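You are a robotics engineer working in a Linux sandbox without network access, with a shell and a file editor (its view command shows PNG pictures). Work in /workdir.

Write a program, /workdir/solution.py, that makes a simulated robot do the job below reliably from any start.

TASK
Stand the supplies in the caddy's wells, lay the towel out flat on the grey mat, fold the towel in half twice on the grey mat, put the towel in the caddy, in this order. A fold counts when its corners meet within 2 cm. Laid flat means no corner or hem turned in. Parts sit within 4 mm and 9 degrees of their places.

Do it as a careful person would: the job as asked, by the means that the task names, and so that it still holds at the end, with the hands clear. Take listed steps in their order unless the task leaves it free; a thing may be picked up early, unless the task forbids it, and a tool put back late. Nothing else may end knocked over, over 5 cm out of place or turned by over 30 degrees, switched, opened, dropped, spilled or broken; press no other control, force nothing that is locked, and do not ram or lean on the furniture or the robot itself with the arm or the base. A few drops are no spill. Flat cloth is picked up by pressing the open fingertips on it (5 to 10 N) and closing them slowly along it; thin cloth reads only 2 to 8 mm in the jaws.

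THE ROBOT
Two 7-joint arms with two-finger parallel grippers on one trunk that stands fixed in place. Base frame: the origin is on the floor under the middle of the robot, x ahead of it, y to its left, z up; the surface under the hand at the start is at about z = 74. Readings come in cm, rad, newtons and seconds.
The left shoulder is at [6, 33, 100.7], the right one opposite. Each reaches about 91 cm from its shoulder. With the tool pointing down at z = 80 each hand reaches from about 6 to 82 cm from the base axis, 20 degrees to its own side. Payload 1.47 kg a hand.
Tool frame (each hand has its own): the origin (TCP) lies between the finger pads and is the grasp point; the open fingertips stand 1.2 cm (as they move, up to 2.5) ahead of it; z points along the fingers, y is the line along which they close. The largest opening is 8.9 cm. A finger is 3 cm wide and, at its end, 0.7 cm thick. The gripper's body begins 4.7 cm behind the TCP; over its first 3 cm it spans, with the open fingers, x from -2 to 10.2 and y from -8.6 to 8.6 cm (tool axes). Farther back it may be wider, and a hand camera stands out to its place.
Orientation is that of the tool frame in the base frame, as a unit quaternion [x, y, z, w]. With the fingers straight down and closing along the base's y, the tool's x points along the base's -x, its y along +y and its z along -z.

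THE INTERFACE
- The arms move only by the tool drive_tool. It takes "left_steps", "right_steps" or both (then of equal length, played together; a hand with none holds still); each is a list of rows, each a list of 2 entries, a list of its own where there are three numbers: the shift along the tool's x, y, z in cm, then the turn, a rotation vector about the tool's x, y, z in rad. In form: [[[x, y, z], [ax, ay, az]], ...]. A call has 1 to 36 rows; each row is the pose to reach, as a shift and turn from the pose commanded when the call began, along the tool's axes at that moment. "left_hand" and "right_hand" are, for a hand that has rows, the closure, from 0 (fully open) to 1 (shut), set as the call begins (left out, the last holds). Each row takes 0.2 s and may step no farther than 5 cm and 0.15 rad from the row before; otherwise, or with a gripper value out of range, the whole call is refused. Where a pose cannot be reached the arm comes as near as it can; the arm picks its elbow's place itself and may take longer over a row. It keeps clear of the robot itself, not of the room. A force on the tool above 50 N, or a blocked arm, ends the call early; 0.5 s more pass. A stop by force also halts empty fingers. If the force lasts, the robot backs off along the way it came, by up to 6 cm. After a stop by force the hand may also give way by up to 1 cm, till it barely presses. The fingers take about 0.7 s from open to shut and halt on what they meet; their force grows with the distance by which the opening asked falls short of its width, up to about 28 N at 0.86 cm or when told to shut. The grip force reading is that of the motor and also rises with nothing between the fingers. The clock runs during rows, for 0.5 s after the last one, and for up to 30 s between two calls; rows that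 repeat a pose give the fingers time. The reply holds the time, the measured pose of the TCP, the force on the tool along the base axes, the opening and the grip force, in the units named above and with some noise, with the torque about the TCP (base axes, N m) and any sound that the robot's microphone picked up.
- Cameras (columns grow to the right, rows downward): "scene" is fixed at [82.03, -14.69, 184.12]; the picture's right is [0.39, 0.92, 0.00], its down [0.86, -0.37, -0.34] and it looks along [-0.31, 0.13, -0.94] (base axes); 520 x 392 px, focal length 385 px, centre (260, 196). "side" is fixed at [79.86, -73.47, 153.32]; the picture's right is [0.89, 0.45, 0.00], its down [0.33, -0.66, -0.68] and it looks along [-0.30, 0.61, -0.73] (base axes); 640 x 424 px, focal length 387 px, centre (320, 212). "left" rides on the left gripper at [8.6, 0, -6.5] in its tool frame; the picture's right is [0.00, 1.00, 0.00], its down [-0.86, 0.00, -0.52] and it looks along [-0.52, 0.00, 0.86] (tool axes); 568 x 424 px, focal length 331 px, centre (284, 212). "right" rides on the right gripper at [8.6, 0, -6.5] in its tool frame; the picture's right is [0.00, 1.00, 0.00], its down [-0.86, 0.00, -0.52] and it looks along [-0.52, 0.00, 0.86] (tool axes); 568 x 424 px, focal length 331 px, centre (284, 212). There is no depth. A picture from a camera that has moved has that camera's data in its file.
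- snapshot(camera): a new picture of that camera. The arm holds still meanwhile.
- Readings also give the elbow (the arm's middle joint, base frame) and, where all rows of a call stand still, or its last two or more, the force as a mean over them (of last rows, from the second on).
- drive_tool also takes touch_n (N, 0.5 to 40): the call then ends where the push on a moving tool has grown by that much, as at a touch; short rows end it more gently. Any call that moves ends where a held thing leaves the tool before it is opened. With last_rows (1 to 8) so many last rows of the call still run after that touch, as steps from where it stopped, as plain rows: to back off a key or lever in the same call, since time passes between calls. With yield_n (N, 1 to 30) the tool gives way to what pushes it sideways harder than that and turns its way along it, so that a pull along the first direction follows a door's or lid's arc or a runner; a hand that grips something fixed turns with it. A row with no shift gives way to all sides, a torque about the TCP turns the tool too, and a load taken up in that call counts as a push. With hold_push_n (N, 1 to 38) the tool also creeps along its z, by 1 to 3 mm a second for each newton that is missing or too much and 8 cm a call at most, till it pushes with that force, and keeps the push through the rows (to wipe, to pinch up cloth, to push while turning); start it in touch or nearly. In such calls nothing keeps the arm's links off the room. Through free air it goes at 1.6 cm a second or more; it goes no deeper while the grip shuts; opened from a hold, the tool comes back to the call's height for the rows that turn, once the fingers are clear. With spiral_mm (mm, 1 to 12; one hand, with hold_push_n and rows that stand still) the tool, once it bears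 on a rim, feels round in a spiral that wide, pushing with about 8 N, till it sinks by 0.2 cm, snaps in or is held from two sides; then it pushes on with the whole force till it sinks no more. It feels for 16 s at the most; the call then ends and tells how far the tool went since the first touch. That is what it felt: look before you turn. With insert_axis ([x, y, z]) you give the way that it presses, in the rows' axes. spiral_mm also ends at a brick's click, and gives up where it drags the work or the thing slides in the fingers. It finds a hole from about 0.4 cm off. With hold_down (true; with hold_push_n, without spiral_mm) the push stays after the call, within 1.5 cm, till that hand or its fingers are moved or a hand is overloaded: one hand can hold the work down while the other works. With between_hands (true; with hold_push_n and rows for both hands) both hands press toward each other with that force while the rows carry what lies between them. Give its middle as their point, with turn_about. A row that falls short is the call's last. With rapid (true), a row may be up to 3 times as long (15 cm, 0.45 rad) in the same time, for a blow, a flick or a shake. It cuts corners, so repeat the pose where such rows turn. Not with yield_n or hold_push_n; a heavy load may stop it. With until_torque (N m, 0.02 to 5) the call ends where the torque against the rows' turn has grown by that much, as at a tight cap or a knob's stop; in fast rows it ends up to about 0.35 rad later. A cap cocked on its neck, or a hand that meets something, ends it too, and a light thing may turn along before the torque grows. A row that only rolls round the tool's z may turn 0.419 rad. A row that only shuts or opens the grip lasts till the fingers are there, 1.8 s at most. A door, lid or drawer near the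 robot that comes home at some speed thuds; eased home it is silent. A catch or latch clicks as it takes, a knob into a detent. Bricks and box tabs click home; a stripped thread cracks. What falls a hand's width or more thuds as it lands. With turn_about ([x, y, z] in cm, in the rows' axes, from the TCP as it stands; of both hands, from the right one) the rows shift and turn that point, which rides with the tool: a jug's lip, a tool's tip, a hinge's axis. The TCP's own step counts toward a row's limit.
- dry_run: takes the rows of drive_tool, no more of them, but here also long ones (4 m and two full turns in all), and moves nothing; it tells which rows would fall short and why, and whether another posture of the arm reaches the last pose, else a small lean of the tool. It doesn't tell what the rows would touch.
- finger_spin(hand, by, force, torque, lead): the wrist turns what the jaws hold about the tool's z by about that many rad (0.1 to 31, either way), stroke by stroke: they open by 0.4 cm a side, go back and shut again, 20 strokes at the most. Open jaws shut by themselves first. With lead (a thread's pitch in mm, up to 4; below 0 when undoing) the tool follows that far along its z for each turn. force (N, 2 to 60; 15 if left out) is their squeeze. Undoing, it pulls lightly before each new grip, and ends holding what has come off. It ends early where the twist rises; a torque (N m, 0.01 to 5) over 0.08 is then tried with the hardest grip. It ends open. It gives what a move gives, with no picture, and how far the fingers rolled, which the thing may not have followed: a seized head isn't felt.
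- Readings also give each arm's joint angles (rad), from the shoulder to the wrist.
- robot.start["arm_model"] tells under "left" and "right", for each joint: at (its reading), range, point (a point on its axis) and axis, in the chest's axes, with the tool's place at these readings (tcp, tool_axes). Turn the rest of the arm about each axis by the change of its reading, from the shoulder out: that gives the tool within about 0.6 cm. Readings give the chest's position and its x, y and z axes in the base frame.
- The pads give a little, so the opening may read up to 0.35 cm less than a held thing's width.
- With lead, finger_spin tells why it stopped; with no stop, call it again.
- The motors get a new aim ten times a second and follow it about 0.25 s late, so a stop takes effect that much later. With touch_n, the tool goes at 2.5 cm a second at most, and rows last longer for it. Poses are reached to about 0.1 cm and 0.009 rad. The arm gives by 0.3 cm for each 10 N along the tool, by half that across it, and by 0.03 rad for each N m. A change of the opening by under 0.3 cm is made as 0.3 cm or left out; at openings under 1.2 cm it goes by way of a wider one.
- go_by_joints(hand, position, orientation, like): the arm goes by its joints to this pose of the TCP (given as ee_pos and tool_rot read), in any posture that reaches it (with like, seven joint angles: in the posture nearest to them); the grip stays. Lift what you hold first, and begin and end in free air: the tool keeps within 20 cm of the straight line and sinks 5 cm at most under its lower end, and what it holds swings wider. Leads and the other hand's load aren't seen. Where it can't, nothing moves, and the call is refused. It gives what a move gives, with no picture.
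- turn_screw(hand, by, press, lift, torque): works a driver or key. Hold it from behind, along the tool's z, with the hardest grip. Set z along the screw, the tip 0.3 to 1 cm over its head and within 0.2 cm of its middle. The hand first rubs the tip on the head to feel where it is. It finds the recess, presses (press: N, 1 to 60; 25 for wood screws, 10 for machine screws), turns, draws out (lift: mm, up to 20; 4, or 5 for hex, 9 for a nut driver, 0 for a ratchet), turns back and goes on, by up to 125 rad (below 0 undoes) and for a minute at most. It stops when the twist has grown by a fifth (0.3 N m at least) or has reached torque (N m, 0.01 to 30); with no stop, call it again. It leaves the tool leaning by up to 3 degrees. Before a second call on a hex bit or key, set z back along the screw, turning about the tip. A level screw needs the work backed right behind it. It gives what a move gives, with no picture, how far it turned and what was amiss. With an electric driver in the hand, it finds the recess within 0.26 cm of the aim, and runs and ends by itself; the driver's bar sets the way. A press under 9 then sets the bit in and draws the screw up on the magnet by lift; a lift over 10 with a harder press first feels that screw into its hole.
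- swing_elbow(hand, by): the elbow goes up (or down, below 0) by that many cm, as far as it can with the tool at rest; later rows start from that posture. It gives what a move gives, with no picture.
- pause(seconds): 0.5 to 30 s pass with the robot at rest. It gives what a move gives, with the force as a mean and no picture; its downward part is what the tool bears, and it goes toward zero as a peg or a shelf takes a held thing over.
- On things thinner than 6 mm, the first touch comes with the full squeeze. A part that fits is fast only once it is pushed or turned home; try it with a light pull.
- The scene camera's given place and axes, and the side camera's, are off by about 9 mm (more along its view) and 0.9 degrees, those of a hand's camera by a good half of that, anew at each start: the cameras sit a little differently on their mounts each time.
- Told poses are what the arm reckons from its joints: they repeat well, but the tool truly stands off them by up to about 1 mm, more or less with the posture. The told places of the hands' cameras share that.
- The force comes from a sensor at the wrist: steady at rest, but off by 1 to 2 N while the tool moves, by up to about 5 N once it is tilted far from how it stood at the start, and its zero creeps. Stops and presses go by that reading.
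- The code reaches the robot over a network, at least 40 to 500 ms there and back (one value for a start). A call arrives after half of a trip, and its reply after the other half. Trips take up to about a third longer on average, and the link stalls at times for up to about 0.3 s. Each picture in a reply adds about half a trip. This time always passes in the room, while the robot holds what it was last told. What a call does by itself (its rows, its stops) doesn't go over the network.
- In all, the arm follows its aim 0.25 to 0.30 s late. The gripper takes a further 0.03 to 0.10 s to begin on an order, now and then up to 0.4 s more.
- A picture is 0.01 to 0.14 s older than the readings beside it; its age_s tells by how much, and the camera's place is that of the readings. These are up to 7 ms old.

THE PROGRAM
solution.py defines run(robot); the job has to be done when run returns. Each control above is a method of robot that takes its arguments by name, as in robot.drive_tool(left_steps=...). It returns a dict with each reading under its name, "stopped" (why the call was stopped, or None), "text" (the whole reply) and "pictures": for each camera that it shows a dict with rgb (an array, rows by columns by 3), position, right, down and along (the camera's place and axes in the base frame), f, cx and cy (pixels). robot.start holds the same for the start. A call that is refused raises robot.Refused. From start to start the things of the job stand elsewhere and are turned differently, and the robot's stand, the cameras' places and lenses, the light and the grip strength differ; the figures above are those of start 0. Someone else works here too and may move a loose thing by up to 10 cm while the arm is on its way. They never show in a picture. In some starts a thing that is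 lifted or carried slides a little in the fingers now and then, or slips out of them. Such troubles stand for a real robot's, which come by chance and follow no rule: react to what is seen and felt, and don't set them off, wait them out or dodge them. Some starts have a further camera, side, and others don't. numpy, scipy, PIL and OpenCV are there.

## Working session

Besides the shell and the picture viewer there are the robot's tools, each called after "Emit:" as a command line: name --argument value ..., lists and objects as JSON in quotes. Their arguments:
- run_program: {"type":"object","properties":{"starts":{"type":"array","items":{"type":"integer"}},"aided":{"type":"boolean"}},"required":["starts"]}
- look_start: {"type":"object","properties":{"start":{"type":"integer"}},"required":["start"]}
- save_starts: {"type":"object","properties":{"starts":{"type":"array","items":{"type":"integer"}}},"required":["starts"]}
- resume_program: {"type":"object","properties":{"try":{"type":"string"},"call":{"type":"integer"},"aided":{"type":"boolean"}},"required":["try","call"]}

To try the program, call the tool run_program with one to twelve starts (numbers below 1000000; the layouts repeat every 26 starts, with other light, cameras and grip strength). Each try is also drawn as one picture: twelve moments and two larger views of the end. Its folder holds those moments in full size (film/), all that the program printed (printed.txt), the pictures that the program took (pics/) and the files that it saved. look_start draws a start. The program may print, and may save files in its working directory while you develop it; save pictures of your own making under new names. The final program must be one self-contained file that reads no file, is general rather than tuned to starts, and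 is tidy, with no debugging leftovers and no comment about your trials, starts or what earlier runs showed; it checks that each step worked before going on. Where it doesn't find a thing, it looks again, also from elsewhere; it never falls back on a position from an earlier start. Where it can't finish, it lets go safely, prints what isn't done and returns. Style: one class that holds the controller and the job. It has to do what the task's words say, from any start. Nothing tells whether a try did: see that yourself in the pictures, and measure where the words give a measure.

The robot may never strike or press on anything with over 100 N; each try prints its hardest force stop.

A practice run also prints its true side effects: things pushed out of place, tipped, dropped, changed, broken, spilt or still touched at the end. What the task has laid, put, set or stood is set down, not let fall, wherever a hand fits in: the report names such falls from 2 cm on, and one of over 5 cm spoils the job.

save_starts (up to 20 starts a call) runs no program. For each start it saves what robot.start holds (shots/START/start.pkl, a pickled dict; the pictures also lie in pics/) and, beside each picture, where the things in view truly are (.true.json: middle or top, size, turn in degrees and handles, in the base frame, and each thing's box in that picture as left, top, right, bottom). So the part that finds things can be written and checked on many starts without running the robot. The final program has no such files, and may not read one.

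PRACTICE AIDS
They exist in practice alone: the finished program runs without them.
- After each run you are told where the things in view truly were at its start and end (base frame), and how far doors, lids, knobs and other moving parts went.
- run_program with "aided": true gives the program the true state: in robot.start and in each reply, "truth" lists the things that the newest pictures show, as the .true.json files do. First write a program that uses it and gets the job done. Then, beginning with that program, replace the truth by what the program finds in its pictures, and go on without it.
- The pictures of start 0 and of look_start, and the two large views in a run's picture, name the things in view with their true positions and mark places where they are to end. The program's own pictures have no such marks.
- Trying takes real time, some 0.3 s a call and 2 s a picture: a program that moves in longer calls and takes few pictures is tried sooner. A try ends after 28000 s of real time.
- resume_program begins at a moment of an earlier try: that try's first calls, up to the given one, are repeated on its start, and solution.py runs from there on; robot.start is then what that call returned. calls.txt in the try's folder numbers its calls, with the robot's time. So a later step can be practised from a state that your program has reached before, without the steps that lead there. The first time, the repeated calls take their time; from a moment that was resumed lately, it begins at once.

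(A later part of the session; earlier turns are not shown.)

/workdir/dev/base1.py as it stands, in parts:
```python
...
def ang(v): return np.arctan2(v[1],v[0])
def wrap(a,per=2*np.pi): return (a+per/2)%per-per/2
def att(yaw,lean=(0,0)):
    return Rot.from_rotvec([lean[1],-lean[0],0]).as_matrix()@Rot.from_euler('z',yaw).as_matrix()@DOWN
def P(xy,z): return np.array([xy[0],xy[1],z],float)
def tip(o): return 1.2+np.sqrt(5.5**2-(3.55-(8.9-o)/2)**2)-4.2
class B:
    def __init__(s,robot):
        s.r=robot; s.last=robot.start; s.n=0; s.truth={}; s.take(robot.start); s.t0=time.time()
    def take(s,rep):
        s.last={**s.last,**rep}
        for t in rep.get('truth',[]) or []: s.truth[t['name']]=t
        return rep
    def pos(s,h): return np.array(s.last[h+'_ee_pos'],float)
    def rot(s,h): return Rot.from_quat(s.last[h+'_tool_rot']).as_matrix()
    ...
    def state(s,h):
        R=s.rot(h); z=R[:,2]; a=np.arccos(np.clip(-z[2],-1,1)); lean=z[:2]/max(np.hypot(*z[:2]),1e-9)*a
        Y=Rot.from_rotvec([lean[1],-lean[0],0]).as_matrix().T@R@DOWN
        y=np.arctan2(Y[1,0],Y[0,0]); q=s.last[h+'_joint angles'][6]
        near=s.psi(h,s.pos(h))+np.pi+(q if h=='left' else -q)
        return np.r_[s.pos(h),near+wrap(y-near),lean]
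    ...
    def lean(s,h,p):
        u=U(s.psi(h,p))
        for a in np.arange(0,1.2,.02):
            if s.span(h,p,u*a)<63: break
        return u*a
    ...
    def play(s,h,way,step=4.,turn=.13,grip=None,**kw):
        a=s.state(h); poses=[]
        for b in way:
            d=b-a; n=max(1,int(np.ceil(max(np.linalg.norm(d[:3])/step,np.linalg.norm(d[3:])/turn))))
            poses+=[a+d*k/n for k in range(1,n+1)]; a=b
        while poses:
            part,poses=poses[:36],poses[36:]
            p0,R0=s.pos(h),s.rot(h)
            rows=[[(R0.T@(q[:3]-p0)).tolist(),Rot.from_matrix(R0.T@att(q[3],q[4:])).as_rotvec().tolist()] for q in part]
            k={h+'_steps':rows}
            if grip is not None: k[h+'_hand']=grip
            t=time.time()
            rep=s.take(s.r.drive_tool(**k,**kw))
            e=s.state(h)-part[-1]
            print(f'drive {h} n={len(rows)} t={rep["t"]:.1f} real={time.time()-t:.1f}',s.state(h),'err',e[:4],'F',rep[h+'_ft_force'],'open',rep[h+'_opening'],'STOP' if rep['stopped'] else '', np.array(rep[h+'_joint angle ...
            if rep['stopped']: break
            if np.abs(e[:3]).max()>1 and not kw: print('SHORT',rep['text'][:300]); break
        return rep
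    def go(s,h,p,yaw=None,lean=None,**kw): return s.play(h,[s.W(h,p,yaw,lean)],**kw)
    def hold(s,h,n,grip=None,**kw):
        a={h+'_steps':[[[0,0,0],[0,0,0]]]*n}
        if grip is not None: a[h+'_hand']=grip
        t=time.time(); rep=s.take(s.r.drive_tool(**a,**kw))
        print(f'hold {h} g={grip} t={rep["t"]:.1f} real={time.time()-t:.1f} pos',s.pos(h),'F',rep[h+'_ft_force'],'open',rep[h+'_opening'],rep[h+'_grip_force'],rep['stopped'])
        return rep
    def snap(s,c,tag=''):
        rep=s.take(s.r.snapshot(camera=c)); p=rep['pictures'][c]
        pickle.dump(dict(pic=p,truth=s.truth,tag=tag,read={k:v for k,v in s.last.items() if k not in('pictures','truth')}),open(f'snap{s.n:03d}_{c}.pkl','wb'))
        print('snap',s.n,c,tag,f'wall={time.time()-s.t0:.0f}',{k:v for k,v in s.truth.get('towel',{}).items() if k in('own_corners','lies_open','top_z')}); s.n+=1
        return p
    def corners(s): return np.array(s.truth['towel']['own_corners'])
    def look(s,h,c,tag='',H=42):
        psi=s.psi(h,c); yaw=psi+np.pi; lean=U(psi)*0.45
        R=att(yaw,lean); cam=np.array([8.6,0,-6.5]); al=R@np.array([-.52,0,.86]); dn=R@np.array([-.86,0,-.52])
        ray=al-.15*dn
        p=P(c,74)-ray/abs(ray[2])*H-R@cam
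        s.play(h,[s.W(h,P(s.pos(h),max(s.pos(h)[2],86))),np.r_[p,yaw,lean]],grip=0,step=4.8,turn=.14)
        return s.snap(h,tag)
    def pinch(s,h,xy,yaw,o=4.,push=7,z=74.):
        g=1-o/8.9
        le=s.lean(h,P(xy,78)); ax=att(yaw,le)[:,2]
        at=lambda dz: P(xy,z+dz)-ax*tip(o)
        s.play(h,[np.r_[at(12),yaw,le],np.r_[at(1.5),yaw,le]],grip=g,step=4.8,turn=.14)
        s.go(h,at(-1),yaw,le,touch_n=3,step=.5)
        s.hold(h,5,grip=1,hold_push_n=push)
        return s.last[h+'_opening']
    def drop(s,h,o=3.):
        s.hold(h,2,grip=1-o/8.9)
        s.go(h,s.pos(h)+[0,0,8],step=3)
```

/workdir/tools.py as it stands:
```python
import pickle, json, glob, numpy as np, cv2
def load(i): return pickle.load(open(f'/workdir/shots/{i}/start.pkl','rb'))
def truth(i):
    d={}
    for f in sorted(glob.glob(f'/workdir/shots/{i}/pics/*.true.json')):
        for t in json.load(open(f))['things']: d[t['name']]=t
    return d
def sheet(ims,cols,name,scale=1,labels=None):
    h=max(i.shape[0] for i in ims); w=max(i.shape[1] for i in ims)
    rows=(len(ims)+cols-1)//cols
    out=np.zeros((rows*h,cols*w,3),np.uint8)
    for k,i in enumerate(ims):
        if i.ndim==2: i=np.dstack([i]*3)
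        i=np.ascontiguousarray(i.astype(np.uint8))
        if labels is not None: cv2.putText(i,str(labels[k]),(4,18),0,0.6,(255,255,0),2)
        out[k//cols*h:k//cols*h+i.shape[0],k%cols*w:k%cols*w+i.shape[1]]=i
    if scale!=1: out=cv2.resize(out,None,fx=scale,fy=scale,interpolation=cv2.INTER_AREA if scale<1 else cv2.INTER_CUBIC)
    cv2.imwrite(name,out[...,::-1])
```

Emit:
run_program --starts '[0,4,9,12]' --aided true

```text
start 0: the program ran to its end; ended at 104 s after 48 calls; force stops 0; side effects: none; picture: runs/005_start0/film.png
truly, at the start (base frame, cm): receiver battery middle [64.0, 25.1, 76.8], turned 75.0 degrees; shaft oiler middle [28.4, 35.4, 78.1], turned 17.0 degrees; spares case middle [64.1, 32.2, 76.3], turned 20.0 degrees; grease pot middle [38.4, 31.7, 76.3], turned -125.0 degrees; cell tester middle [39.4, 38.0, 77.2], turned 135.0 degrees; towel middle [72.2, 8.9, 76.3], its own corners [[72.8, 16.6, 74.3], [65.0, 8.6, 74.4], [67.0, -4.0, 74.5], [77.6, 17.6, 76.1]], 23% lying open; grey mat top [49.0, -24.2, 74.0], turned 90.0 degrees; caddy top [39.5, 10.4, 74.4], turned 90.0 degrees; pond caddy middle [39.5, 13.8, 75.5], turned -90.0 degrees; knurled nut middle [33.5, 51.0, 74.9], turned -90.0 degrees; scrap tray middle [50.5, 51.0, 75.5], turned -90.0 degrees; chipped propeller middle [33.5, 58.0, 75.3], turned -90.0 degrees
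truly, at the end (base frame, cm): receiver battery middle [64.0, 25.1, 76.8], turned 75.0 degrees; shaft oiler middle [28.4, 35.4, 78.1], turned 17.0 degrees; spares case middle [64.1, 32.2, 76.3], turned 20.0 degrees; grease pot middle [38.4, 32.0, 76.3], turned -124.0 degrees; cell tester middle [39.4, 38.0, 77.2], turned 135.0 degrees; towel middle [40.1, -12.1, 75.0], its own corners [[42.9, 0.6, 74.3], [42.9, -0.8, 74.3], [35.1, -35.2, 74.3], [59.8, -17.7, 74.7]], 57% lying open; grey mat top [49.0, -24.2, 74.0], turned 90.0 degrees; caddy top [38.7, 12.9, 74.4], turned 86.0 degrees; pond caddy middle [38.9, 16.3, 75.5], turned -94.0 degrees; knurled nut middle [33.5, 51.0, 74.9], turned -90.0 degrees; scrap tray middle [50.5, 51.0, 75.5], turned -90.0 degrees; teal t-shirt middle [47.6, -58.3, 76.6], its own corners (two of the hem, then the upper outer ends) [[42.4, -68.5, 74.2], [40.8, -51.2, 74.7], [46.5, -54.2, 74.1], [47.2, -62.8, 74.1]], the middle of its top edge [48.9, -51.3, 75.1], 22% lying open; chipped propeller middle [33.5, 58.0, 75.3], turned -90.0 degrees
9.0 real=10.7 pos [44.74 -3.74 77.12] F [-0.9, 0.0, 6.7] open 0.44 27.9 None
drive right n=12 t=82.1 real=13.2 [32.67  0.29 77.7   3.86  0.01  0.  ] err [ 0.43  0.17  0.4  -0.01] F [4.7, -3.7, 13.3] open 0.44  [ 0.88  0.21  0.02  2.42 -0.02  0.51  0.19]
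hold right g=0.6629213483146068 t=84.9 real=11.1 pos [32.71  0.24 77.98] F [-0.3, 0.0, 0.1] open 3.04 0.0 None
drive right n=3 t=86.3 real=3.4 [32.33  0.17 84.97  3.87 -0.02 -0.01] err [-0.38 -0.07 -1.01  0.01] F [0.0, 0.1, -0.1] open 3.04  [0.86 0.04 0.04 2.36 0.01 0.76 0.16]
SHORT t: 86.3
left_ee_pos: [37.96, 26.44, 106.82]
left_tool_rot: [0.0, 1.0, 0.0, 0.0]
left_ft_force: [-0.2, 0.0, 0.0]
left_ft_torque: [-0.01, -0.01, -0.01]
left_opening: 8.89
left_grip_force: 0.0
left_joint angles: [1.395, -0.86, -0.764, 2.192, -0.555, 1.637, -2.347]
left_elbow: [6.1, 53.11, 122.7]
right_
drive right n=9 t=89.5 real=2.8 [ 41.77 -25.51 106.31   3.35   0.44   0.09] err [-0.15  0.14 -0.1   0.  ] F [0.7, 0.0, -0.4] open 8.89  [ 0.5  -0.77 -0.23  2.55 -0.26  0.91  0.21]
snap 4 right pull1 wall=257 {'top_z': 79.5, 'own_corners': [[42.9, 0.9, 74.3], [42.8, -1.0, 74.3], [35.3, -35.7, 74.3], [59.8, -17.9, 74.7]], 'lies_open': 0.58}
errors [13.39 17.96  1.94 10.38] move 1 sides [ 1.9  35.5  30.28 25.28]
drive right n=10 t=93.2 real=6.2 [42.63 -2.04 78.07  2.89 -0.    0.  ] err [ 0.08 -0.07  0.18  0.  ] F [0.1, 0.1, 0.1] open 3.96  [ 0.65  0.34  0.05  2.21 -0.02  0.6   0.97]
drive right n=6 t=94.7 real=4.5 [42.69 -1.95 77.22  2.89 -0.    0.  ] err [0.14 0.02 1.83 0.  ] F [0.2, 0.4, 2.0] open 3.96 STOP [ 0.65  0.36  0.05  2.2  -0.03  0.58  0.97]
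hold right g=1 t=97.8 real=9.4 pos [42.75 -2.02 77.  ] F [-0.4, -1.6, 7.1] open 0.0 22.6 None
drive right n=15 t=99.0 real=2.5 [42.47 -1.99 81.88  2.89 -0.    0.  ] err [17.61 -1.69  4.58 -1.  ] F [0.0, 0.2, -0.4] open 0.0 STOP [ 0.65  0.25  0.06  2.2  -0.02  0.7   0.97]
hold right g=0.6629213483146068 t=100.4 real=1.5 pos [42.48 -1.97 81.9 ] F [-0.1, 0.2, -0.2] open 2.99 0.0 None
drive right n=3 t=101.7 real=1.9 [42.41 -2.06 89.84  2.89 -0.    0.  ] err [-0.07 -0.09 -0.06  0.  ] F [0.1, 0.1, -0.3] open 2.99  [ 0.64  0.1   0.06  2.12 -0.01  0.91  0.96]
drive right n=8 t=104.1 real=1.8 [ 41.91 -25.56 106.51   3.35   0.44   0.09] err [-0.01  0.09  0.1   0.  ] F [0.6, 0.2, -0.7] open 8.89  [ 0.5  -0.77 -0.23  2.54 -0.26  0.92  0.21]
snap 5 right pull1 wall=286 {'top_z': 79.1, 'own_corners': [[42.9, 0.6, 74.3], [42.9, -0.8, 74.3], [35.1, -35.2, 74.3], [59.8, -17.7, 74.7]], 'lies_open': 0.57}

start 4: the program ran to its end; ended at 104 s after 48 calls; force stops 0; side effects: none; picture: runs/005_start4/film.png
truly, at the start (base frame, cm): receiver battery middle [51.9, 15.3, 76.8], turned 88.0 degrees; shaft oiler middle [34.5, 15.3, 78.1], turned -85.0 degrees; spares case middle [60.3, 6.3, 76.3], turned 66.0 degrees; grease pot middle [45.4, 13.5, 76.3], turned -109.0 degrees; cell tester middle [67.3, 11.6, 77.2], turned -161.0 degrees; towel middle [65.1, -12.9, 76.4], its own corners [[68.7, -5.7, 74.3], [58.6, -10.6, 74.4], [56.5, -23.7, 74.4], [71.7, -6.3, 76.7]], 22% lying open; grey mat top [49.0, -44.2, 74.0], turned 90.0 degrees; caddy top [39.5, -9.6, 74.4], turned 90.0 degrees; propeller nozzle middle [36.5, 64.0, 75.8], turned -90.0 degrees; spinner nut middle [33.5, 51.0, 75.2], turned -90.0 degrees; knurled nut middle [33.5, 45.0, 74.9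], turned -90.0 degrees; chipped propeller middle [33.5, 38.0, 75.3], turned -90.0 degrees; pond caddy middle [39.5, -6.2, 75.5], turned -90.0 degrees; knurled nut middle [33.5, 31.0, 74.9], turned -90.0 degrees; scrap tray middle [50.5, 31.0, 75.5], turned -90.0 degrees; leaflet middle [75.4, 48.0, 87.3], turned -90.0 degrees
truly, at the end (base frame, cm): receiver battery middle [51.9, 15.3, 76.8], turned 88.0 degrees; shaft oiler middle [34.5, 15.3, 78.1], turned -85.0 degrees; spares case middle [60.3, 6.3, 76.3], turned 66.0 degrees; grease pot middle [45.4, 13.5, 76.3], turned -109.0 degrees; cell tester middle [67.3, 11.6, 77.2], turned -161.0 degrees; towel middle [71.1, -60.9, 74.6], its own corners [[90.6, -57.6, 74.3], [77.3, -38.8, 75.2], [46.4, -61.6, 74.7], [67.6, -80.8, 75.0]], 84% lying open; grey mat top [49.0, -44.2, 74.0], turned 90.0 degrees; caddy top [39.5, -9.6, 74.4], turned 90.0 degrees; propeller nozzle middle [36.5, 64.0, 75.8], turned -90.0 degrees; spinner nut middle [33.5, 51.0, 75.2], turned -90.0 degrees; knurled nut middle [33.5, 45.0, 74.9], turned -90.0 degrees; chipped propeller middle [33.5, 38.0, 75.3], turned -90.0 degrees; knurled nut middle [33.5, 31.0, 74.9], turned -90.0 degrees; scrap tray middle [50.5, 31.0, 75.5], turned -90.0 degrees; leaflet middle [75.4, 48.0, 87.3], turned -90.0 degrees
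7  [ 0.2   0.89 -0.71  1.51  0.65  0.99 -0.61]
drive right n=6 t=77.7 real=3.8 [ 64.79 -53.24  76.85   3.05   0.     0.  ] err [ 0.08  0.06  1.46 -0.  ] F [0.2, -0.4, 1.6] open 3.97 STOP [ 0.19  0.9  -0.7   1.52  0.66  0.97 -0.61]
hold right g=1 t=80.1 real=8.9 pos [ 64.78 -53.31  76.78] F [-1.4, -0.6, 7.4] open 0.24 25.3 None
drive right n=10 t=82.9 real=17.3 [ 65.03 -41.45  76.95   3.04  -0.     0.  ] err [-0.08  0.09 -0.35  0.  ] F [0.0, -0.4, 0.8] open 0.24  [ 0.42  0.82 -0.7   1.65  0.64  0.92 -0.43]
hold right g=0.6629213483146068 t=84.3 real=4.4 pos [ 65.05 -41.43  76.94] F [-0.2, 0.0, 0.7] open 3.05 0.1 None
drive right n=3 t=85.5 real=2.3 [ 65.   -41.47  84.85   3.04   0.    -0.  ] err [-0.05 -0.04 -0.09  0.  ] F [0.2, -0.2, 0.0] open 3.05  [ 0.46  0.69 -0.76  1.62  0.53  1.05 -0.36]
drive right n=8 t=88.6 real=2.3 [ 42.08 -42.4  106.44   2.89   0.44  -0.11] err [ 0.08 -0.02  0.03  0.  ] F [-0.9, -0.3, 0.5] open 8.88  [ 0.52 -0.88 -0.56  2.5  -0.65  1.05  0.51]
snap 4 right pull1 wall=275 {'top_z': 76.9, 'own_corners': [[78.8, -58.3, 74.3], [65.2, -41.3, 75.2], [42.2, -65.3, 74.3], [66.5, -80.6, 75.3]], 'lies_open': 0.68}
errors [8.31 4.55 3.04 6.06] move 0 sides [21.77 33.24 28.72 25.47]
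drive right n=12 t=91.8 real=3.5 [ 77.24 -58.39  77.94   1.95   0.25  -0.09] err [-0.05  0.07  0.13 -0.  ] F [-0.3, -0.1, 1.3] open 4.0  [ 0.01  1.22 -0.74  0.96  0.84  0.94  0.52]
drive right n=6 t=93.0 real=3.2 [ 77.31 -58.36  77.66   1.95   0.24  -0.09] err [0.02 0.1  2.35 0.  ] F [-1.2, 0.1, 2.8] open 4.0 STOP [ 0.01  1.22 -0.73  0.95  0.83  0.94  0.53]
hold right g=1 t=95.8 real=9.3 pos [ 77.39 -58.4   77.42] F [-2.9, -0.2, 6.0] open 0.43 25.2 None
drive right n=8 t=98.0 real=12.5 [ 86.81 -56.02  77.19   1.8    0.67  -0.19] err [ 0.06 -0.14 -0.11  0.  ] F [-2.5, -0.2, 4.4] open 0.41  [ 0.    1.39 -0.62  0.79  1.    0.44  0.63]
hold right g=0.6629213483146068 t=99.3 real=4.1 pos [ 86.84 -55.93  77.13] F [-1.2, -0.1, 3.3] open 3.08 0.0 None
drive right n=3 t=100.5 real=2.9 [ 86.68 -55.91  84.49   1.8    0.62  -0.18] err [-0.16  0.02 -0.64 -0.  ] F [-0.6, -0.1, -0.4] open 3.0  [ 0.02  1.25 -0.68  0.84  0.92  0.59  0.7 ]
drive right n=12 t=104.0 real=2.9 [ 42.04 -42.29 106.57   2.89   0.44  -0.11] err [ 0.04  0.09  0.16 -0.  ] F [-0.6, -0.3, 0.8] open 8.88  [ 2.22  0.85 -2.64  2.51  0.57  1.01 -0.45]
snap 5 right pull0 wall=315 {'top_z': 76.5, 'own_corners': [[90.6, -57.6, 74.3], [77.3, -38.8, 75.2], [46.4, -61.6, 74.7], [67.6, -80.8, 75.0]], 'lies_open': 0.84}

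start 9: the program ran to its end; ended at 103 s after 48 calls; force stops 0; side effects: none; picture: runs/005_start9/film.png
truly, at the start (base frame, cm): receiver battery middle [52.9, 34.2, 76.8], turned 76.0 degrees; shaft oiler middle [32.2, 34.0, 78.1], turned -173.0 degrees; spares case middle [65.9, 34.5, 76.3], turned 146.0 degrees; grease pot middle [43.2, 35.3, 76.3], turned -96.0 degrees; cell tester middle [65.8, 25.4, 77.2], turned -43.0 degrees; towel middle [63.2, 8.2, 76.3], its own corners [[65.1, 15.5, 74.3], [56.0, 9.0, 74.4], [57.0, -4.5, 74.4], [69.4, 16.1, 76.4]], 23% lying open; grey mat top [49.0, -24.2, 74.0], turned 90.0 degrees; caddy top [39.5, 10.4, 74.4], turned 90.0 degrees; pond caddy middle [39.5, 13.8, 75.5], turned -90.0 degrees; knurled nut middle [33.5, 51.0, 74.9], turned -90.0 degrees; scrap tray middle [50.5, 51.0, 75.5], turned -90.0 degrees
truly, at the end (base frame, cm): receiver battery middle [52.9, 34.2, 76.8], turned 76.0 degrees; shaft oiler middle [32.2, 34.0, 78.1], turned -173.0 degrees; spares case middle [65.9, 34.5, 76.3], turned 146.0 degrees; grease pot middle [43.2, 35.3, 76.3], turned -96.0 degrees; cell tester middle [65.8, 25.4, 77.2], turned -43.0 degrees; towel middle [42.3, -15.4, 74.8], its own corners [[50.0, 1.7, 79.3], [37.7, 1.5, 74.3], [34.6, -35.9, 74.3], [57.7, -32.1, 74.3]], 62% lying open; grey mat top [49.0, -24.2, 74.0], turned 90.0 degrees; caddy top [35.9, 12.6, 74.4], turned 86.0 degrees; pond caddy middle [36.2, 16.0, 75.5], turned -94.0 degrees; knurled nut middle [33.5, 51.0, 74.9], turned -90.0 degrees; scrap tray middle [50.5, 51.0, 75.5], turned -90.0 degrees; teal t-shirt middle [47.6, -58.2, 76.6], its own corners (two of the hem, then the upper outer ends) [[42.5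, -68.5, 74.2], [40.8, -51.2, 74.7], [46.5, -54.1, 74.1], [47.2, -62.8, 74.1]], the middle of its top edge [48.9, -51.3, 75.1], 22% lying open
=79.9 real=6.8 pos [40.92  0.14 78.19] F [0.2, -2.4, 6.7] open 2.41 14.0 None
drive right n=6 t=81.6 real=6.0 [37.4   0.61 79.46  3.56  0.01 -0.  ] err [ 3.   -1.06  2.16 -0.15] F [0.3, -0.4, -0.4] open 0.0 STOP [ 0.49  0.27  0.33  2.28 -0.16  0.62  0.52]
hold right g=0.6629213483146068 t=83.4 real=3.6 pos [37.44  0.67 79.51] F [1.2, -0.2, 1.8] open 2.96 0.1 None
drive right n=3 t=85.0 real=1.8 [37.39  0.62 87.4   3.56  0.    0.01] err [-0.05 -0.05 -0.11  0.  ] F [0.2, -0.1, -0.3] open 2.99  [ 0.46  0.09  0.37  2.23 -0.04  0.83  0.43]
drive right n=8 t=88.1 real=4.0 [ 42.   -25.55 106.5    3.34   0.44   0.09] err [ 0.08  0.1   0.09 -0.  ] F [0.5, 0.0, -0.3] open 8.84  [ 0.24 -0.74 -0.03  2.54 -0.04  0.89  0.03]
snap 4 right pull1 wall=204 {'top_z': 76.6, 'own_corners': [[57.4, 1.2, 74.5], [40.5, 0.4, 74.3], [33.8, -37.3, 74.3], [56.3, -38.3, 74.3]], 'lies_open': 0.67}
errors [6.23 7.16 3.29 4.27] move 1 sides [16.92 38.29 22.52 39.52]
drive right n=10 t=91.4 real=3.1 [40.87  0.11 78.53  3.36 -0.    0.01] err [ 0.16  0.69  0.64 -0.  ] F [0.6, 3.2, 9.3] open 4.39  [ 0.41  0.35  0.34  2.2  -0.18  0.61  0.67]
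drive right n=7 t=92.4 real=4.6 [40.75 -0.08 78.16  3.36  0.    0.  ] err [0.04 0.5  2.77 0.  ] F [-0.3, -1.3, 2.4] open 4.25 STOP [ 0.42  0.35  0.34  2.21 -0.2   0.61  0.68]
hold right g=1 t=94.8 real=7.3 pos [40.89 -0.03 78.49] F [0.0, -1.8, 7.4] open 2.41 14.8 None
drive right n=6 t=96.8 real=6.6 [34.67  2.14 79.35  3.72  0.04  0.03] err [ 1.24  0.59  2.05 -0.02] F [8.5, -6.1, 38.6] open 0.24  [ 0.45  0.24  0.43  2.34 -0.23  0.54  0.48]
SHORT t: 96.8
left_ee_pos: [38.59, 25.53, 107.71]
left_tool_rot: [-0.001, 1.0, 0.001, -0.001]
left_ft_force: [0.2, 0.0, -0.2]
left_ft_torque: [0.0, 0.02, 0.01]
left_opening: 8.87
left_grip_force: 0.0
left_joint angles: [0.894, -0.574, -0.49, 2.176, -0.26, 1.487, -2.644]
left_elbow: [0.39, 43.89, 127.8]
ri
hold right g=0.6629213483146068 t=98.7 real=6.7 pos [33.35  1.83 77.48] F [0.4, 2.4, 8.4] open 3.47 2.0 None
drive right n=3 t=100.1 real=3.6 [33.31  1.47 84.89  3.74 -0.   -0.01] err [-0.04 -0.36 -0.59 -0.  ] F [-0.2, -0.1, -0.3] open 2.99  [ 0.41  0.09  0.5   2.31 -0.06  0.76  0.35]
drive right n=9 t=102.7 real=2.7 [ 41.99 -25.68 106.47   3.34   0.44   0.09] err [ 0.07 -0.03  0.06 -0.  ] F [0.0, 0.1, 0.1] open 8.84  [ 0.17 -0.74  0.02  2.54  0.03  0.89 -0.02]
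snap 5 right pull1 wall=240 {'top_z': 79.3, 'own_corners': [[50.0, 1.7, 79.3], [37.7, 1.5, 74.3], [34.6, -35.9, 74.3], [57.7, -32.1, 74.3]], 'lies_open': 0.62}

start 12: the program ran to its end; ended at 103 s after 48 calls; force stops 1, the hardest at 50 N; side effects: none; picture: runs/005_start12/film.png
truly, at the start (base frame, cm): receiver battery middle [54.7, 12.4, 76.8], turned -6.0 degrees; shaft oiler middle [36.2, 14.7, 78.1], turned 37.0 degrees; spares case middle [72.3, 15.0, 76.3], turned 146.0 degrees; grease pot middle [63.5, 8.3, 76.3], turned -80.0 degrees; cell tester middle [43.0, 14.6, 77.2], turned 0.0 degrees; towel middle [67.4, -13.1, 76.3], its own corners [[68.9, -5.1, 74.6], [60.6, -12.6, 74.4], [61.5, -25.7, 74.4], [73.1, -4.9, 76.4]], 24% lying open; grey mat top [49.0, -44.2, 74.0], turned 90.0 degrees; caddy top [39.5, -9.6, 74.4], turned 90.0 degrees; scrap tray middle [50.5, 31.0, 75.5], turned -90.0 degrees; knurled nut middle [33.5, 31.0, 74.9], turned -90.0 degrees; chipped propeller middle [33.5, 38.0, 75.3], turned -90.0 degrees; pond caddy middle [39.5, -6.2, 75.5], turned -90.0 degrees; knurled nut middle [33.5, 45.0, 74.9], turned -90.0 degrees; spinner nut middle [33.5, 51.0, 75.2], turned -90.0 degrees
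truly, at the end (base frame, cm): receiver battery middle [54.7, 12.4, 76.8], turned -6.0 degrees; shaft oiler middle [36.2, 14.7, 78.1], turned 37.0 degrees; spares case middle [72.3, 15.0, 76.3], turned 146.0 degrees; grease pot middle [63.5, 8.3, 76.3], turned -80.0 degrees; cell tester middle [43.0, 14.6, 77.2], turned 0.0 degrees; towel middle [38.4, -34.9, 74.9], its own corners [[40.8, -25.6, 74.8], [32.6, -19.7, 74.3], [33.5, -56.6, 74.3], [58.5, -46.0, 74.5]], 61% lying open; grey mat top [49.0, -44.2, 74.0], turned 90.0 degrees; caddy top [39.2, -8.9, 74.4], turned 88.0 degrees; scrap tray middle [50.5, 31.0, 75.5], turned -90.0 degrees; knurled nut middle [33.5, 31.0, 74.9], turned -90.0 degrees; chipped propeller middle [33.5, 38.0, 75.3], turned -90.0 degrees; pond caddy middle [39.3, -5.5, 75.5], turned -92.0 degrees; knurled nut middle [33.5, 45.0, 74.9], turned -90.0 degrees; spinner nut middle [33.5, 51.0, 75.2], turned -90.0 degrees
15  0.42 -1.72  2.72  0.76  0.64 -0.65]
drive right n=7 t=74.9 real=3.6 [ 36.6  -22.92  78.55   3.56  -0.01   0.01] err [ 0.1  -0.    3.16  0.01] F [0.0, -0.1, 0.4] open 3.96 STOP [ 2.15  0.42 -1.71  2.72  0.76  0.64 -0.65]
hold right g=1 t=78.3 real=11.0 pos [ 36.68 -22.91  77.78] F [-0.6, 0.0, 5.9] open 0.41 27.4 None
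drive right n=8 t=80.6 real=8.5 [ 28.23 -21.41  77.52   3.93   0.01  -0.  ] err [ 0.21  0.06  0.22 -0.  ] F [4.4, -1.4, 9.9] open 0.37  [ 2.7   0.57 -1.96  2.96  0.94  0.65 -0.94]
hold right g=0.6629213483146068 t=83.2 real=9.0 pos [ 28.31 -21.42  77.71] F [0.2, -1.1, -0.1] open 2.96 0.1 None
drive right n=3 t=84.5 real=3.2 [ 28.07 -21.53  85.11   3.93  -0.01   0.01] err [-0.24 -0.11 -0.6   0.  ] F [0.2, 0.0, 0.2] open 2.96  [ 2.78  0.93 -2.23  2.89  0.8   1.1  -0.93]
drive right n=10 t=87.3 real=3.1 [ 42.08 -42.42 106.31   2.89   0.43  -0.11] err [ 0.08 -0.04 -0.1  -0.  ] F [-0.2, -0.1, 0.1] open 8.88  [ 2.11  0.88 -2.58  2.5   0.64  1.06 -0.51]
snap 4 right pull1 wall=241 {'top_z': 77.9, 'own_corners': [[40.5, -25.1, 74.8], [32.7, -19.7, 74.3], [33.5, -56.6, 74.3], [58.5, -46.0, 74.5]], 'lies_open': 0.61}
errors [14.7  11.23  3.03  5.69] move 0 sides [ 9.49 36.91 27.15 27.58]
drive right n=9 t=90.1 real=3.7 [ 40.28 -26.01  77.91   2.93   0.    -0.  ] err [-0.01  0.07  0.02 -0.  ] F [0.2, -0.4, -0.1] open 4.03  [ 1.8   0.52 -1.49  2.62  0.9   0.69 -0.23]
drive right n=6 t=91.6 real=4.5 [ 40.4  -26.08  77.08   2.93   0.     0.  ] err [ 0.11 -0.    1.69 -0.  ] F [0.1, -0.4, 1.6] open 4.03 STOP [ 1.74  0.51 -1.43  2.62  0.92  0.66 -0.24]
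hold right g=1 t=96.5 real=16.2 pos [ 40.45 -25.94  76.97] F [0.2, 0.3, 7.1] open 0.0 22.7 None
drive right n=14 t=97.6 real=3.7 [ 40.29 -26.08  81.59   2.93  -0.    -0.  ] err [-10.46 -11.52   4.29   0.18] F [0.1, 0.4, -0.1] open 0.0 STOP [ 1.98  0.56 -1.72  2.61  0.81  0.81 -0.18]
hold right g=0.6629213483146068 t=99.1 real=1.2 pos [ 40.34 -26.07  81.57] F [0.3, 0.0, -0.2] open 3.0 0.1 None
drive right n=3 t=100.4 real=1.5 [ 40.23 -26.06  89.58   2.92   0.    -0.  ] err [-0.11  0.01  0.01  0.  ] F [0.1, -0.2, -0.1] open 3.0  [ 2.15  0.71 -2.04  2.53  0.71  1.1  -0.15]
drive right n=6 t=103.1 real=2.2 [ 42.1  -42.39 106.33   2.89   0.44  -0.11] err [ 0.1  -0.01 -0.08  0.  ] F [-0.2, 0.0, 0.0] open 8.88  [ 2.12  0.88 -2.58  2.5   0.64  1.05 -0.52]
snap 5 right pull0 wall=276 {'top_z': 77.8, 'own_corners': [[40.8, -25.6, 74.8], [32.6, -19.7, 74.3], [33.5, -56.6, 74.3], [58.5, -46.0, 74.5]], 'lies_open': 0.61}
```

```bash
ls /workdir/runs
```

```text
003_start0
004_start0
005_start0
005_start12
005_start4
005_start9
```

```bash
cd /workdir; cat >> tools.py <<'E'
def proj(pic,X):
    d=np.asarray(X,float)-pic['position']; z=d@pic['along']
    return np.stack([pic['cx']+pic['f']*(d@pic['right'])/z,pic['cy']+pic['f']*(d@pic['down'])/z],-1)
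def snaps(run): return [pickle.load(open(f,'rb')) for f in sorted(glob.glob(f'/workdir/runs/{run}/snap*.pkl'))]
def marked(p):
    im=p['pic']['rgb'].copy()
    t=p['truth'].get('towel') if p.get('truth') else None
    if t:
        for k,u in enumerate(proj(p['pic'],t['own_corners'])):
            u=tuple(int(np.clip(x,-999,999)) for x in u); cv2.circle(im,u,4,(255,0,0),1); cv2.putText(im,str(k),(u[0]+5,u[1]-5),0,.6,(255,255,0),2)
    cv2.putText(im,str(p.get('tag','')),(5,im.shape[0]-8),0,.7,(255,255,0),2)
    return im
E
python3 -c "
from tools import *
ims=[]
for r in ['005_start0','005_start4','005_start9','005_start12']:
    ims+=[marked(p) for p in snaps(r)]
sheet(ims,6,'v/a.png',scale=.6)"
```

```text
(no output)
```

View /workdir/v/a.png

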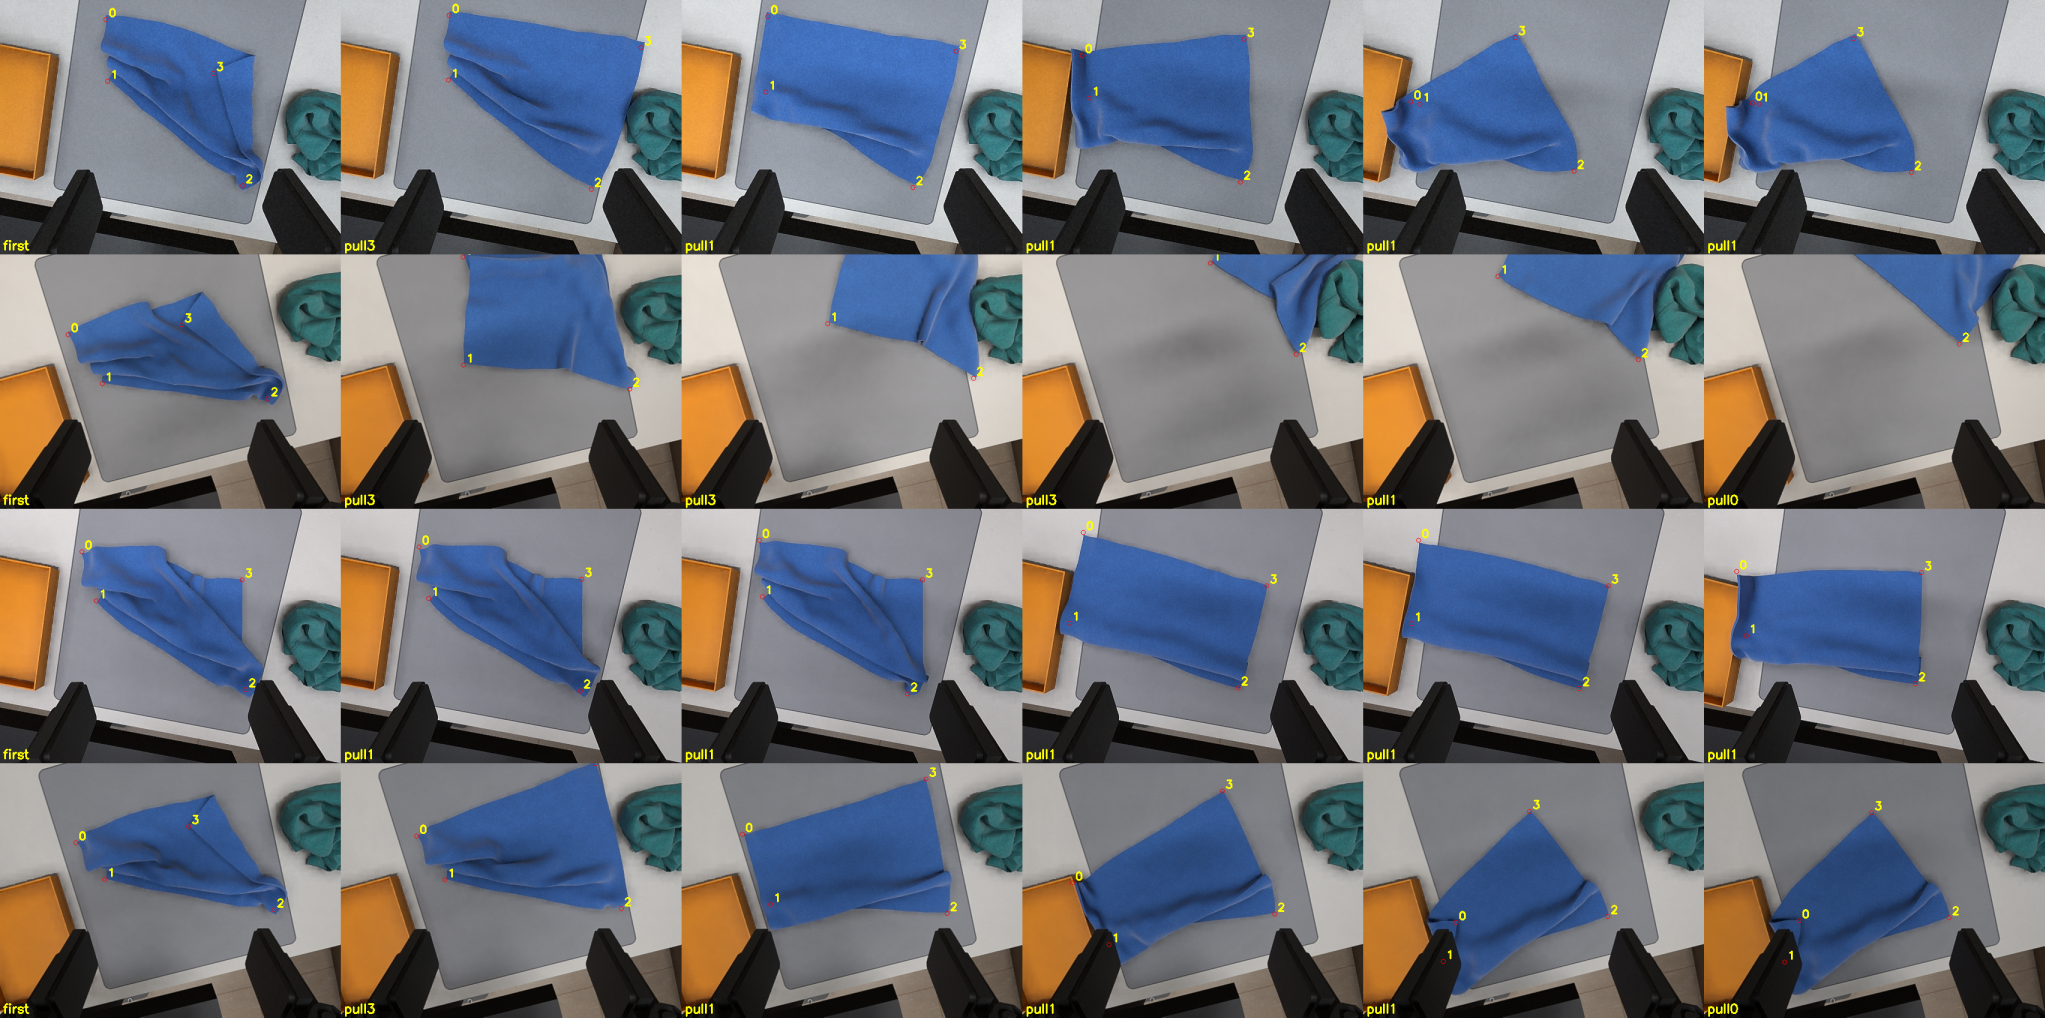

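```bash
cd /workdir; python3 - <<'E'
s=open('dev/base1.py').read()
s=s.replace("class B:","_log=open('log.txt','w',buffering=1)\ndef log(*a): print(*a,file=_log)\nclass B:")
s=s.replace("print(f'drive","log(f'drive").replace("print(f'hold","log(f'hold").replace("print('snap'","log('snap'").replace("print('SHORT',rep['text'][:300])","log('SHORT')")
s=s.replace("""np.r_[at(1.5),yaw,le]],grip=g,step=4.8,turn=.14)
        s.go(h,at(-1),yaw,le,touch_n=3,step=.5)
""","""np.r_[at(3),yaw,le],np.r_[at(1.5),yaw,le],np.r_[at(.8),yaw,le]],grip=g,step=4.8,turn=.14)
""")
s=s.replace("ray=al-.15*dn","ray=al-.1*dn")
s+='''
    def outline(s,pic):
        im=cv2.GaussianBlur(pic['rgb'].astype(np.float32),(0,0),1); S=im.sum(2)+20
        m=(((im[...,2]-im[...,0])/S>.13)&(im[...,2]>1.2*im[...,1])).astype(np.uint8)
        m=cv2.morphologyEx(m,cv2.MORPH_CLOSE,np.ones((5,5),np.uint8))
        c=max(cv2.findContours(m,cv2.RETR_EXTERNAL,cv2.CHAIN_APPROX_NONE)[0],key=cv2.contourArea)[:,0].astype(float)
        r=pic['along']+np.outer((c[:,0]-pic['cx'])/pic['f'],pic['right'])+np.outer((c[:,1]-pic['cy'])/pic['f'],pic['down'])
        return (pic['position']+r*((74.4-pic['position'][2])/r[:,2])[:,None])[:,:2].astype(np.float32)
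    def T(s,h,xy,hgt,yaw,o=.5):
        le=s.lean(h,P(xy,76.5+hgt)); return np.r_[P(xy,74+hgt+1.5*np.sin(np.hypot(*le)))-att(yaw,le)[:,2]*tip(o),yaw,le]
def unit(v): return v/np.linalg.norm(v)
def flatten(b,h,m):
    c=b.corners(); mid=np.array(b.truth['towel']['centre'][:2])
    k=2; d=unit(mid-c[k,:2]); g=c[k,:2]+d*1.5
    T=m+[-16,-18]
    yaw=b.yaw(h,g,ang(d)+np.pi/2)
    b.pinch(h,g,yaw)
    turn=wrap(ang(g-T)-ang(d))
    b.play(h,[b.T(h,g,12,yaw),b.T(h,(g+T)/2,16,yaw+turn),b.T(h,T,1,yaw+turn)],step=3)
    b.drop(h); pic=b.look(h,m,'first')
    for it in range(9):
        c3=b.corners(); c=c3[:,:2]; best=None; out=b.outline(pic)
        for sx in (1,-1):
          for sy in (1,-1):
            for sw in (0,1):
                Q=np.array([[20,15],[20,-15],[-20,-15],[-20,15]],float)*[sx,sy]
                G=(Q[:,::-1] if sw else Q)+m
                e=np.linalg.norm(G-c,axis=1)
                if best is None or e.sum()<best[0].sum(): best=e,G
        e,G=best
        depth=np.array([cv2.pointPolygonTest(out,tuple(map(float,p)),True) for p in c])
        under=(depth>1.5)&(c3[:,2]<74.5)
        k=int(np.argmax(e-5*under)); log('errors',e,'depth',depth,'move',k,'sides',np.linalg.norm(c-np.roll(c,-1,0),axis=1))
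        if b.truth['towel']['lies_open']>.97 and e.max()<2.5: return True
        if e[k]<2.5 and under.any(): k=int(np.argmax(under))
        inw=unit(m-G[k])
        if under[k]:
            f=out[np.argmin(np.linalg.norm(out-c[k],axis=1))]; n=unit(c[k]-f); d=np.linalg.norm(c[k]-f)+1
            g=f+n*1.0; yaw=b.yaw(h,g,ang(n)+np.pi/2)
            b.pinch(h,g,yaw)
            b.play(h,[b.T(h,g,d+6,yaw),b.T(h,g-n*2,d+6,yaw),b.T(h,g-n*2,d-1,yaw),b.T(h,g+n*(d-1),2,yaw)],step=2); tag=f'under{k}'
        else:
            near=out[np.linalg.norm(out-c[k],axis=1)<5]
            d=unit(near.mean(0)-c[k]) if depth[k]<1.5 else unit(G[k]-c[k])
            g=c[k]+d*1.0; T=G[k]+inw*.5
            yaw=b.yaw(h,g,ang(d)+np.pi/2); turn=np.clip(wrap(ang(inw)-ang(d)),-1,1) if depth[k]<1.5 else 0
            b.pinch(h,g,yaw)
            up=min(8,1+e[k]*.5)
            b.play(h,[b.T(h,g,up,yaw),b.T(h,(g+T)/2,up,yaw+turn/2),b.T(h,T,.7,yaw+turn)],step=2); tag=f'pull{k}'
        b.drop(h); pic=b.look(h,m,tag)
'''
open('dev/base1.py','w').write(s)
E
cat dev/base1.py > solution.py; cat >> solution.py <<'E'
def run(robot):
    b=B(robot); m=np.array(b.truth['grey mat']['top'][:2]); h='right' if m[1]<0 else 'left'
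    if h=='left': b.go('right',[30,-50,106],b.state('right')[3])
    print(flatten(b,h,m), b.n, b.truth['towel'])
E
```

```text
(no output)
```

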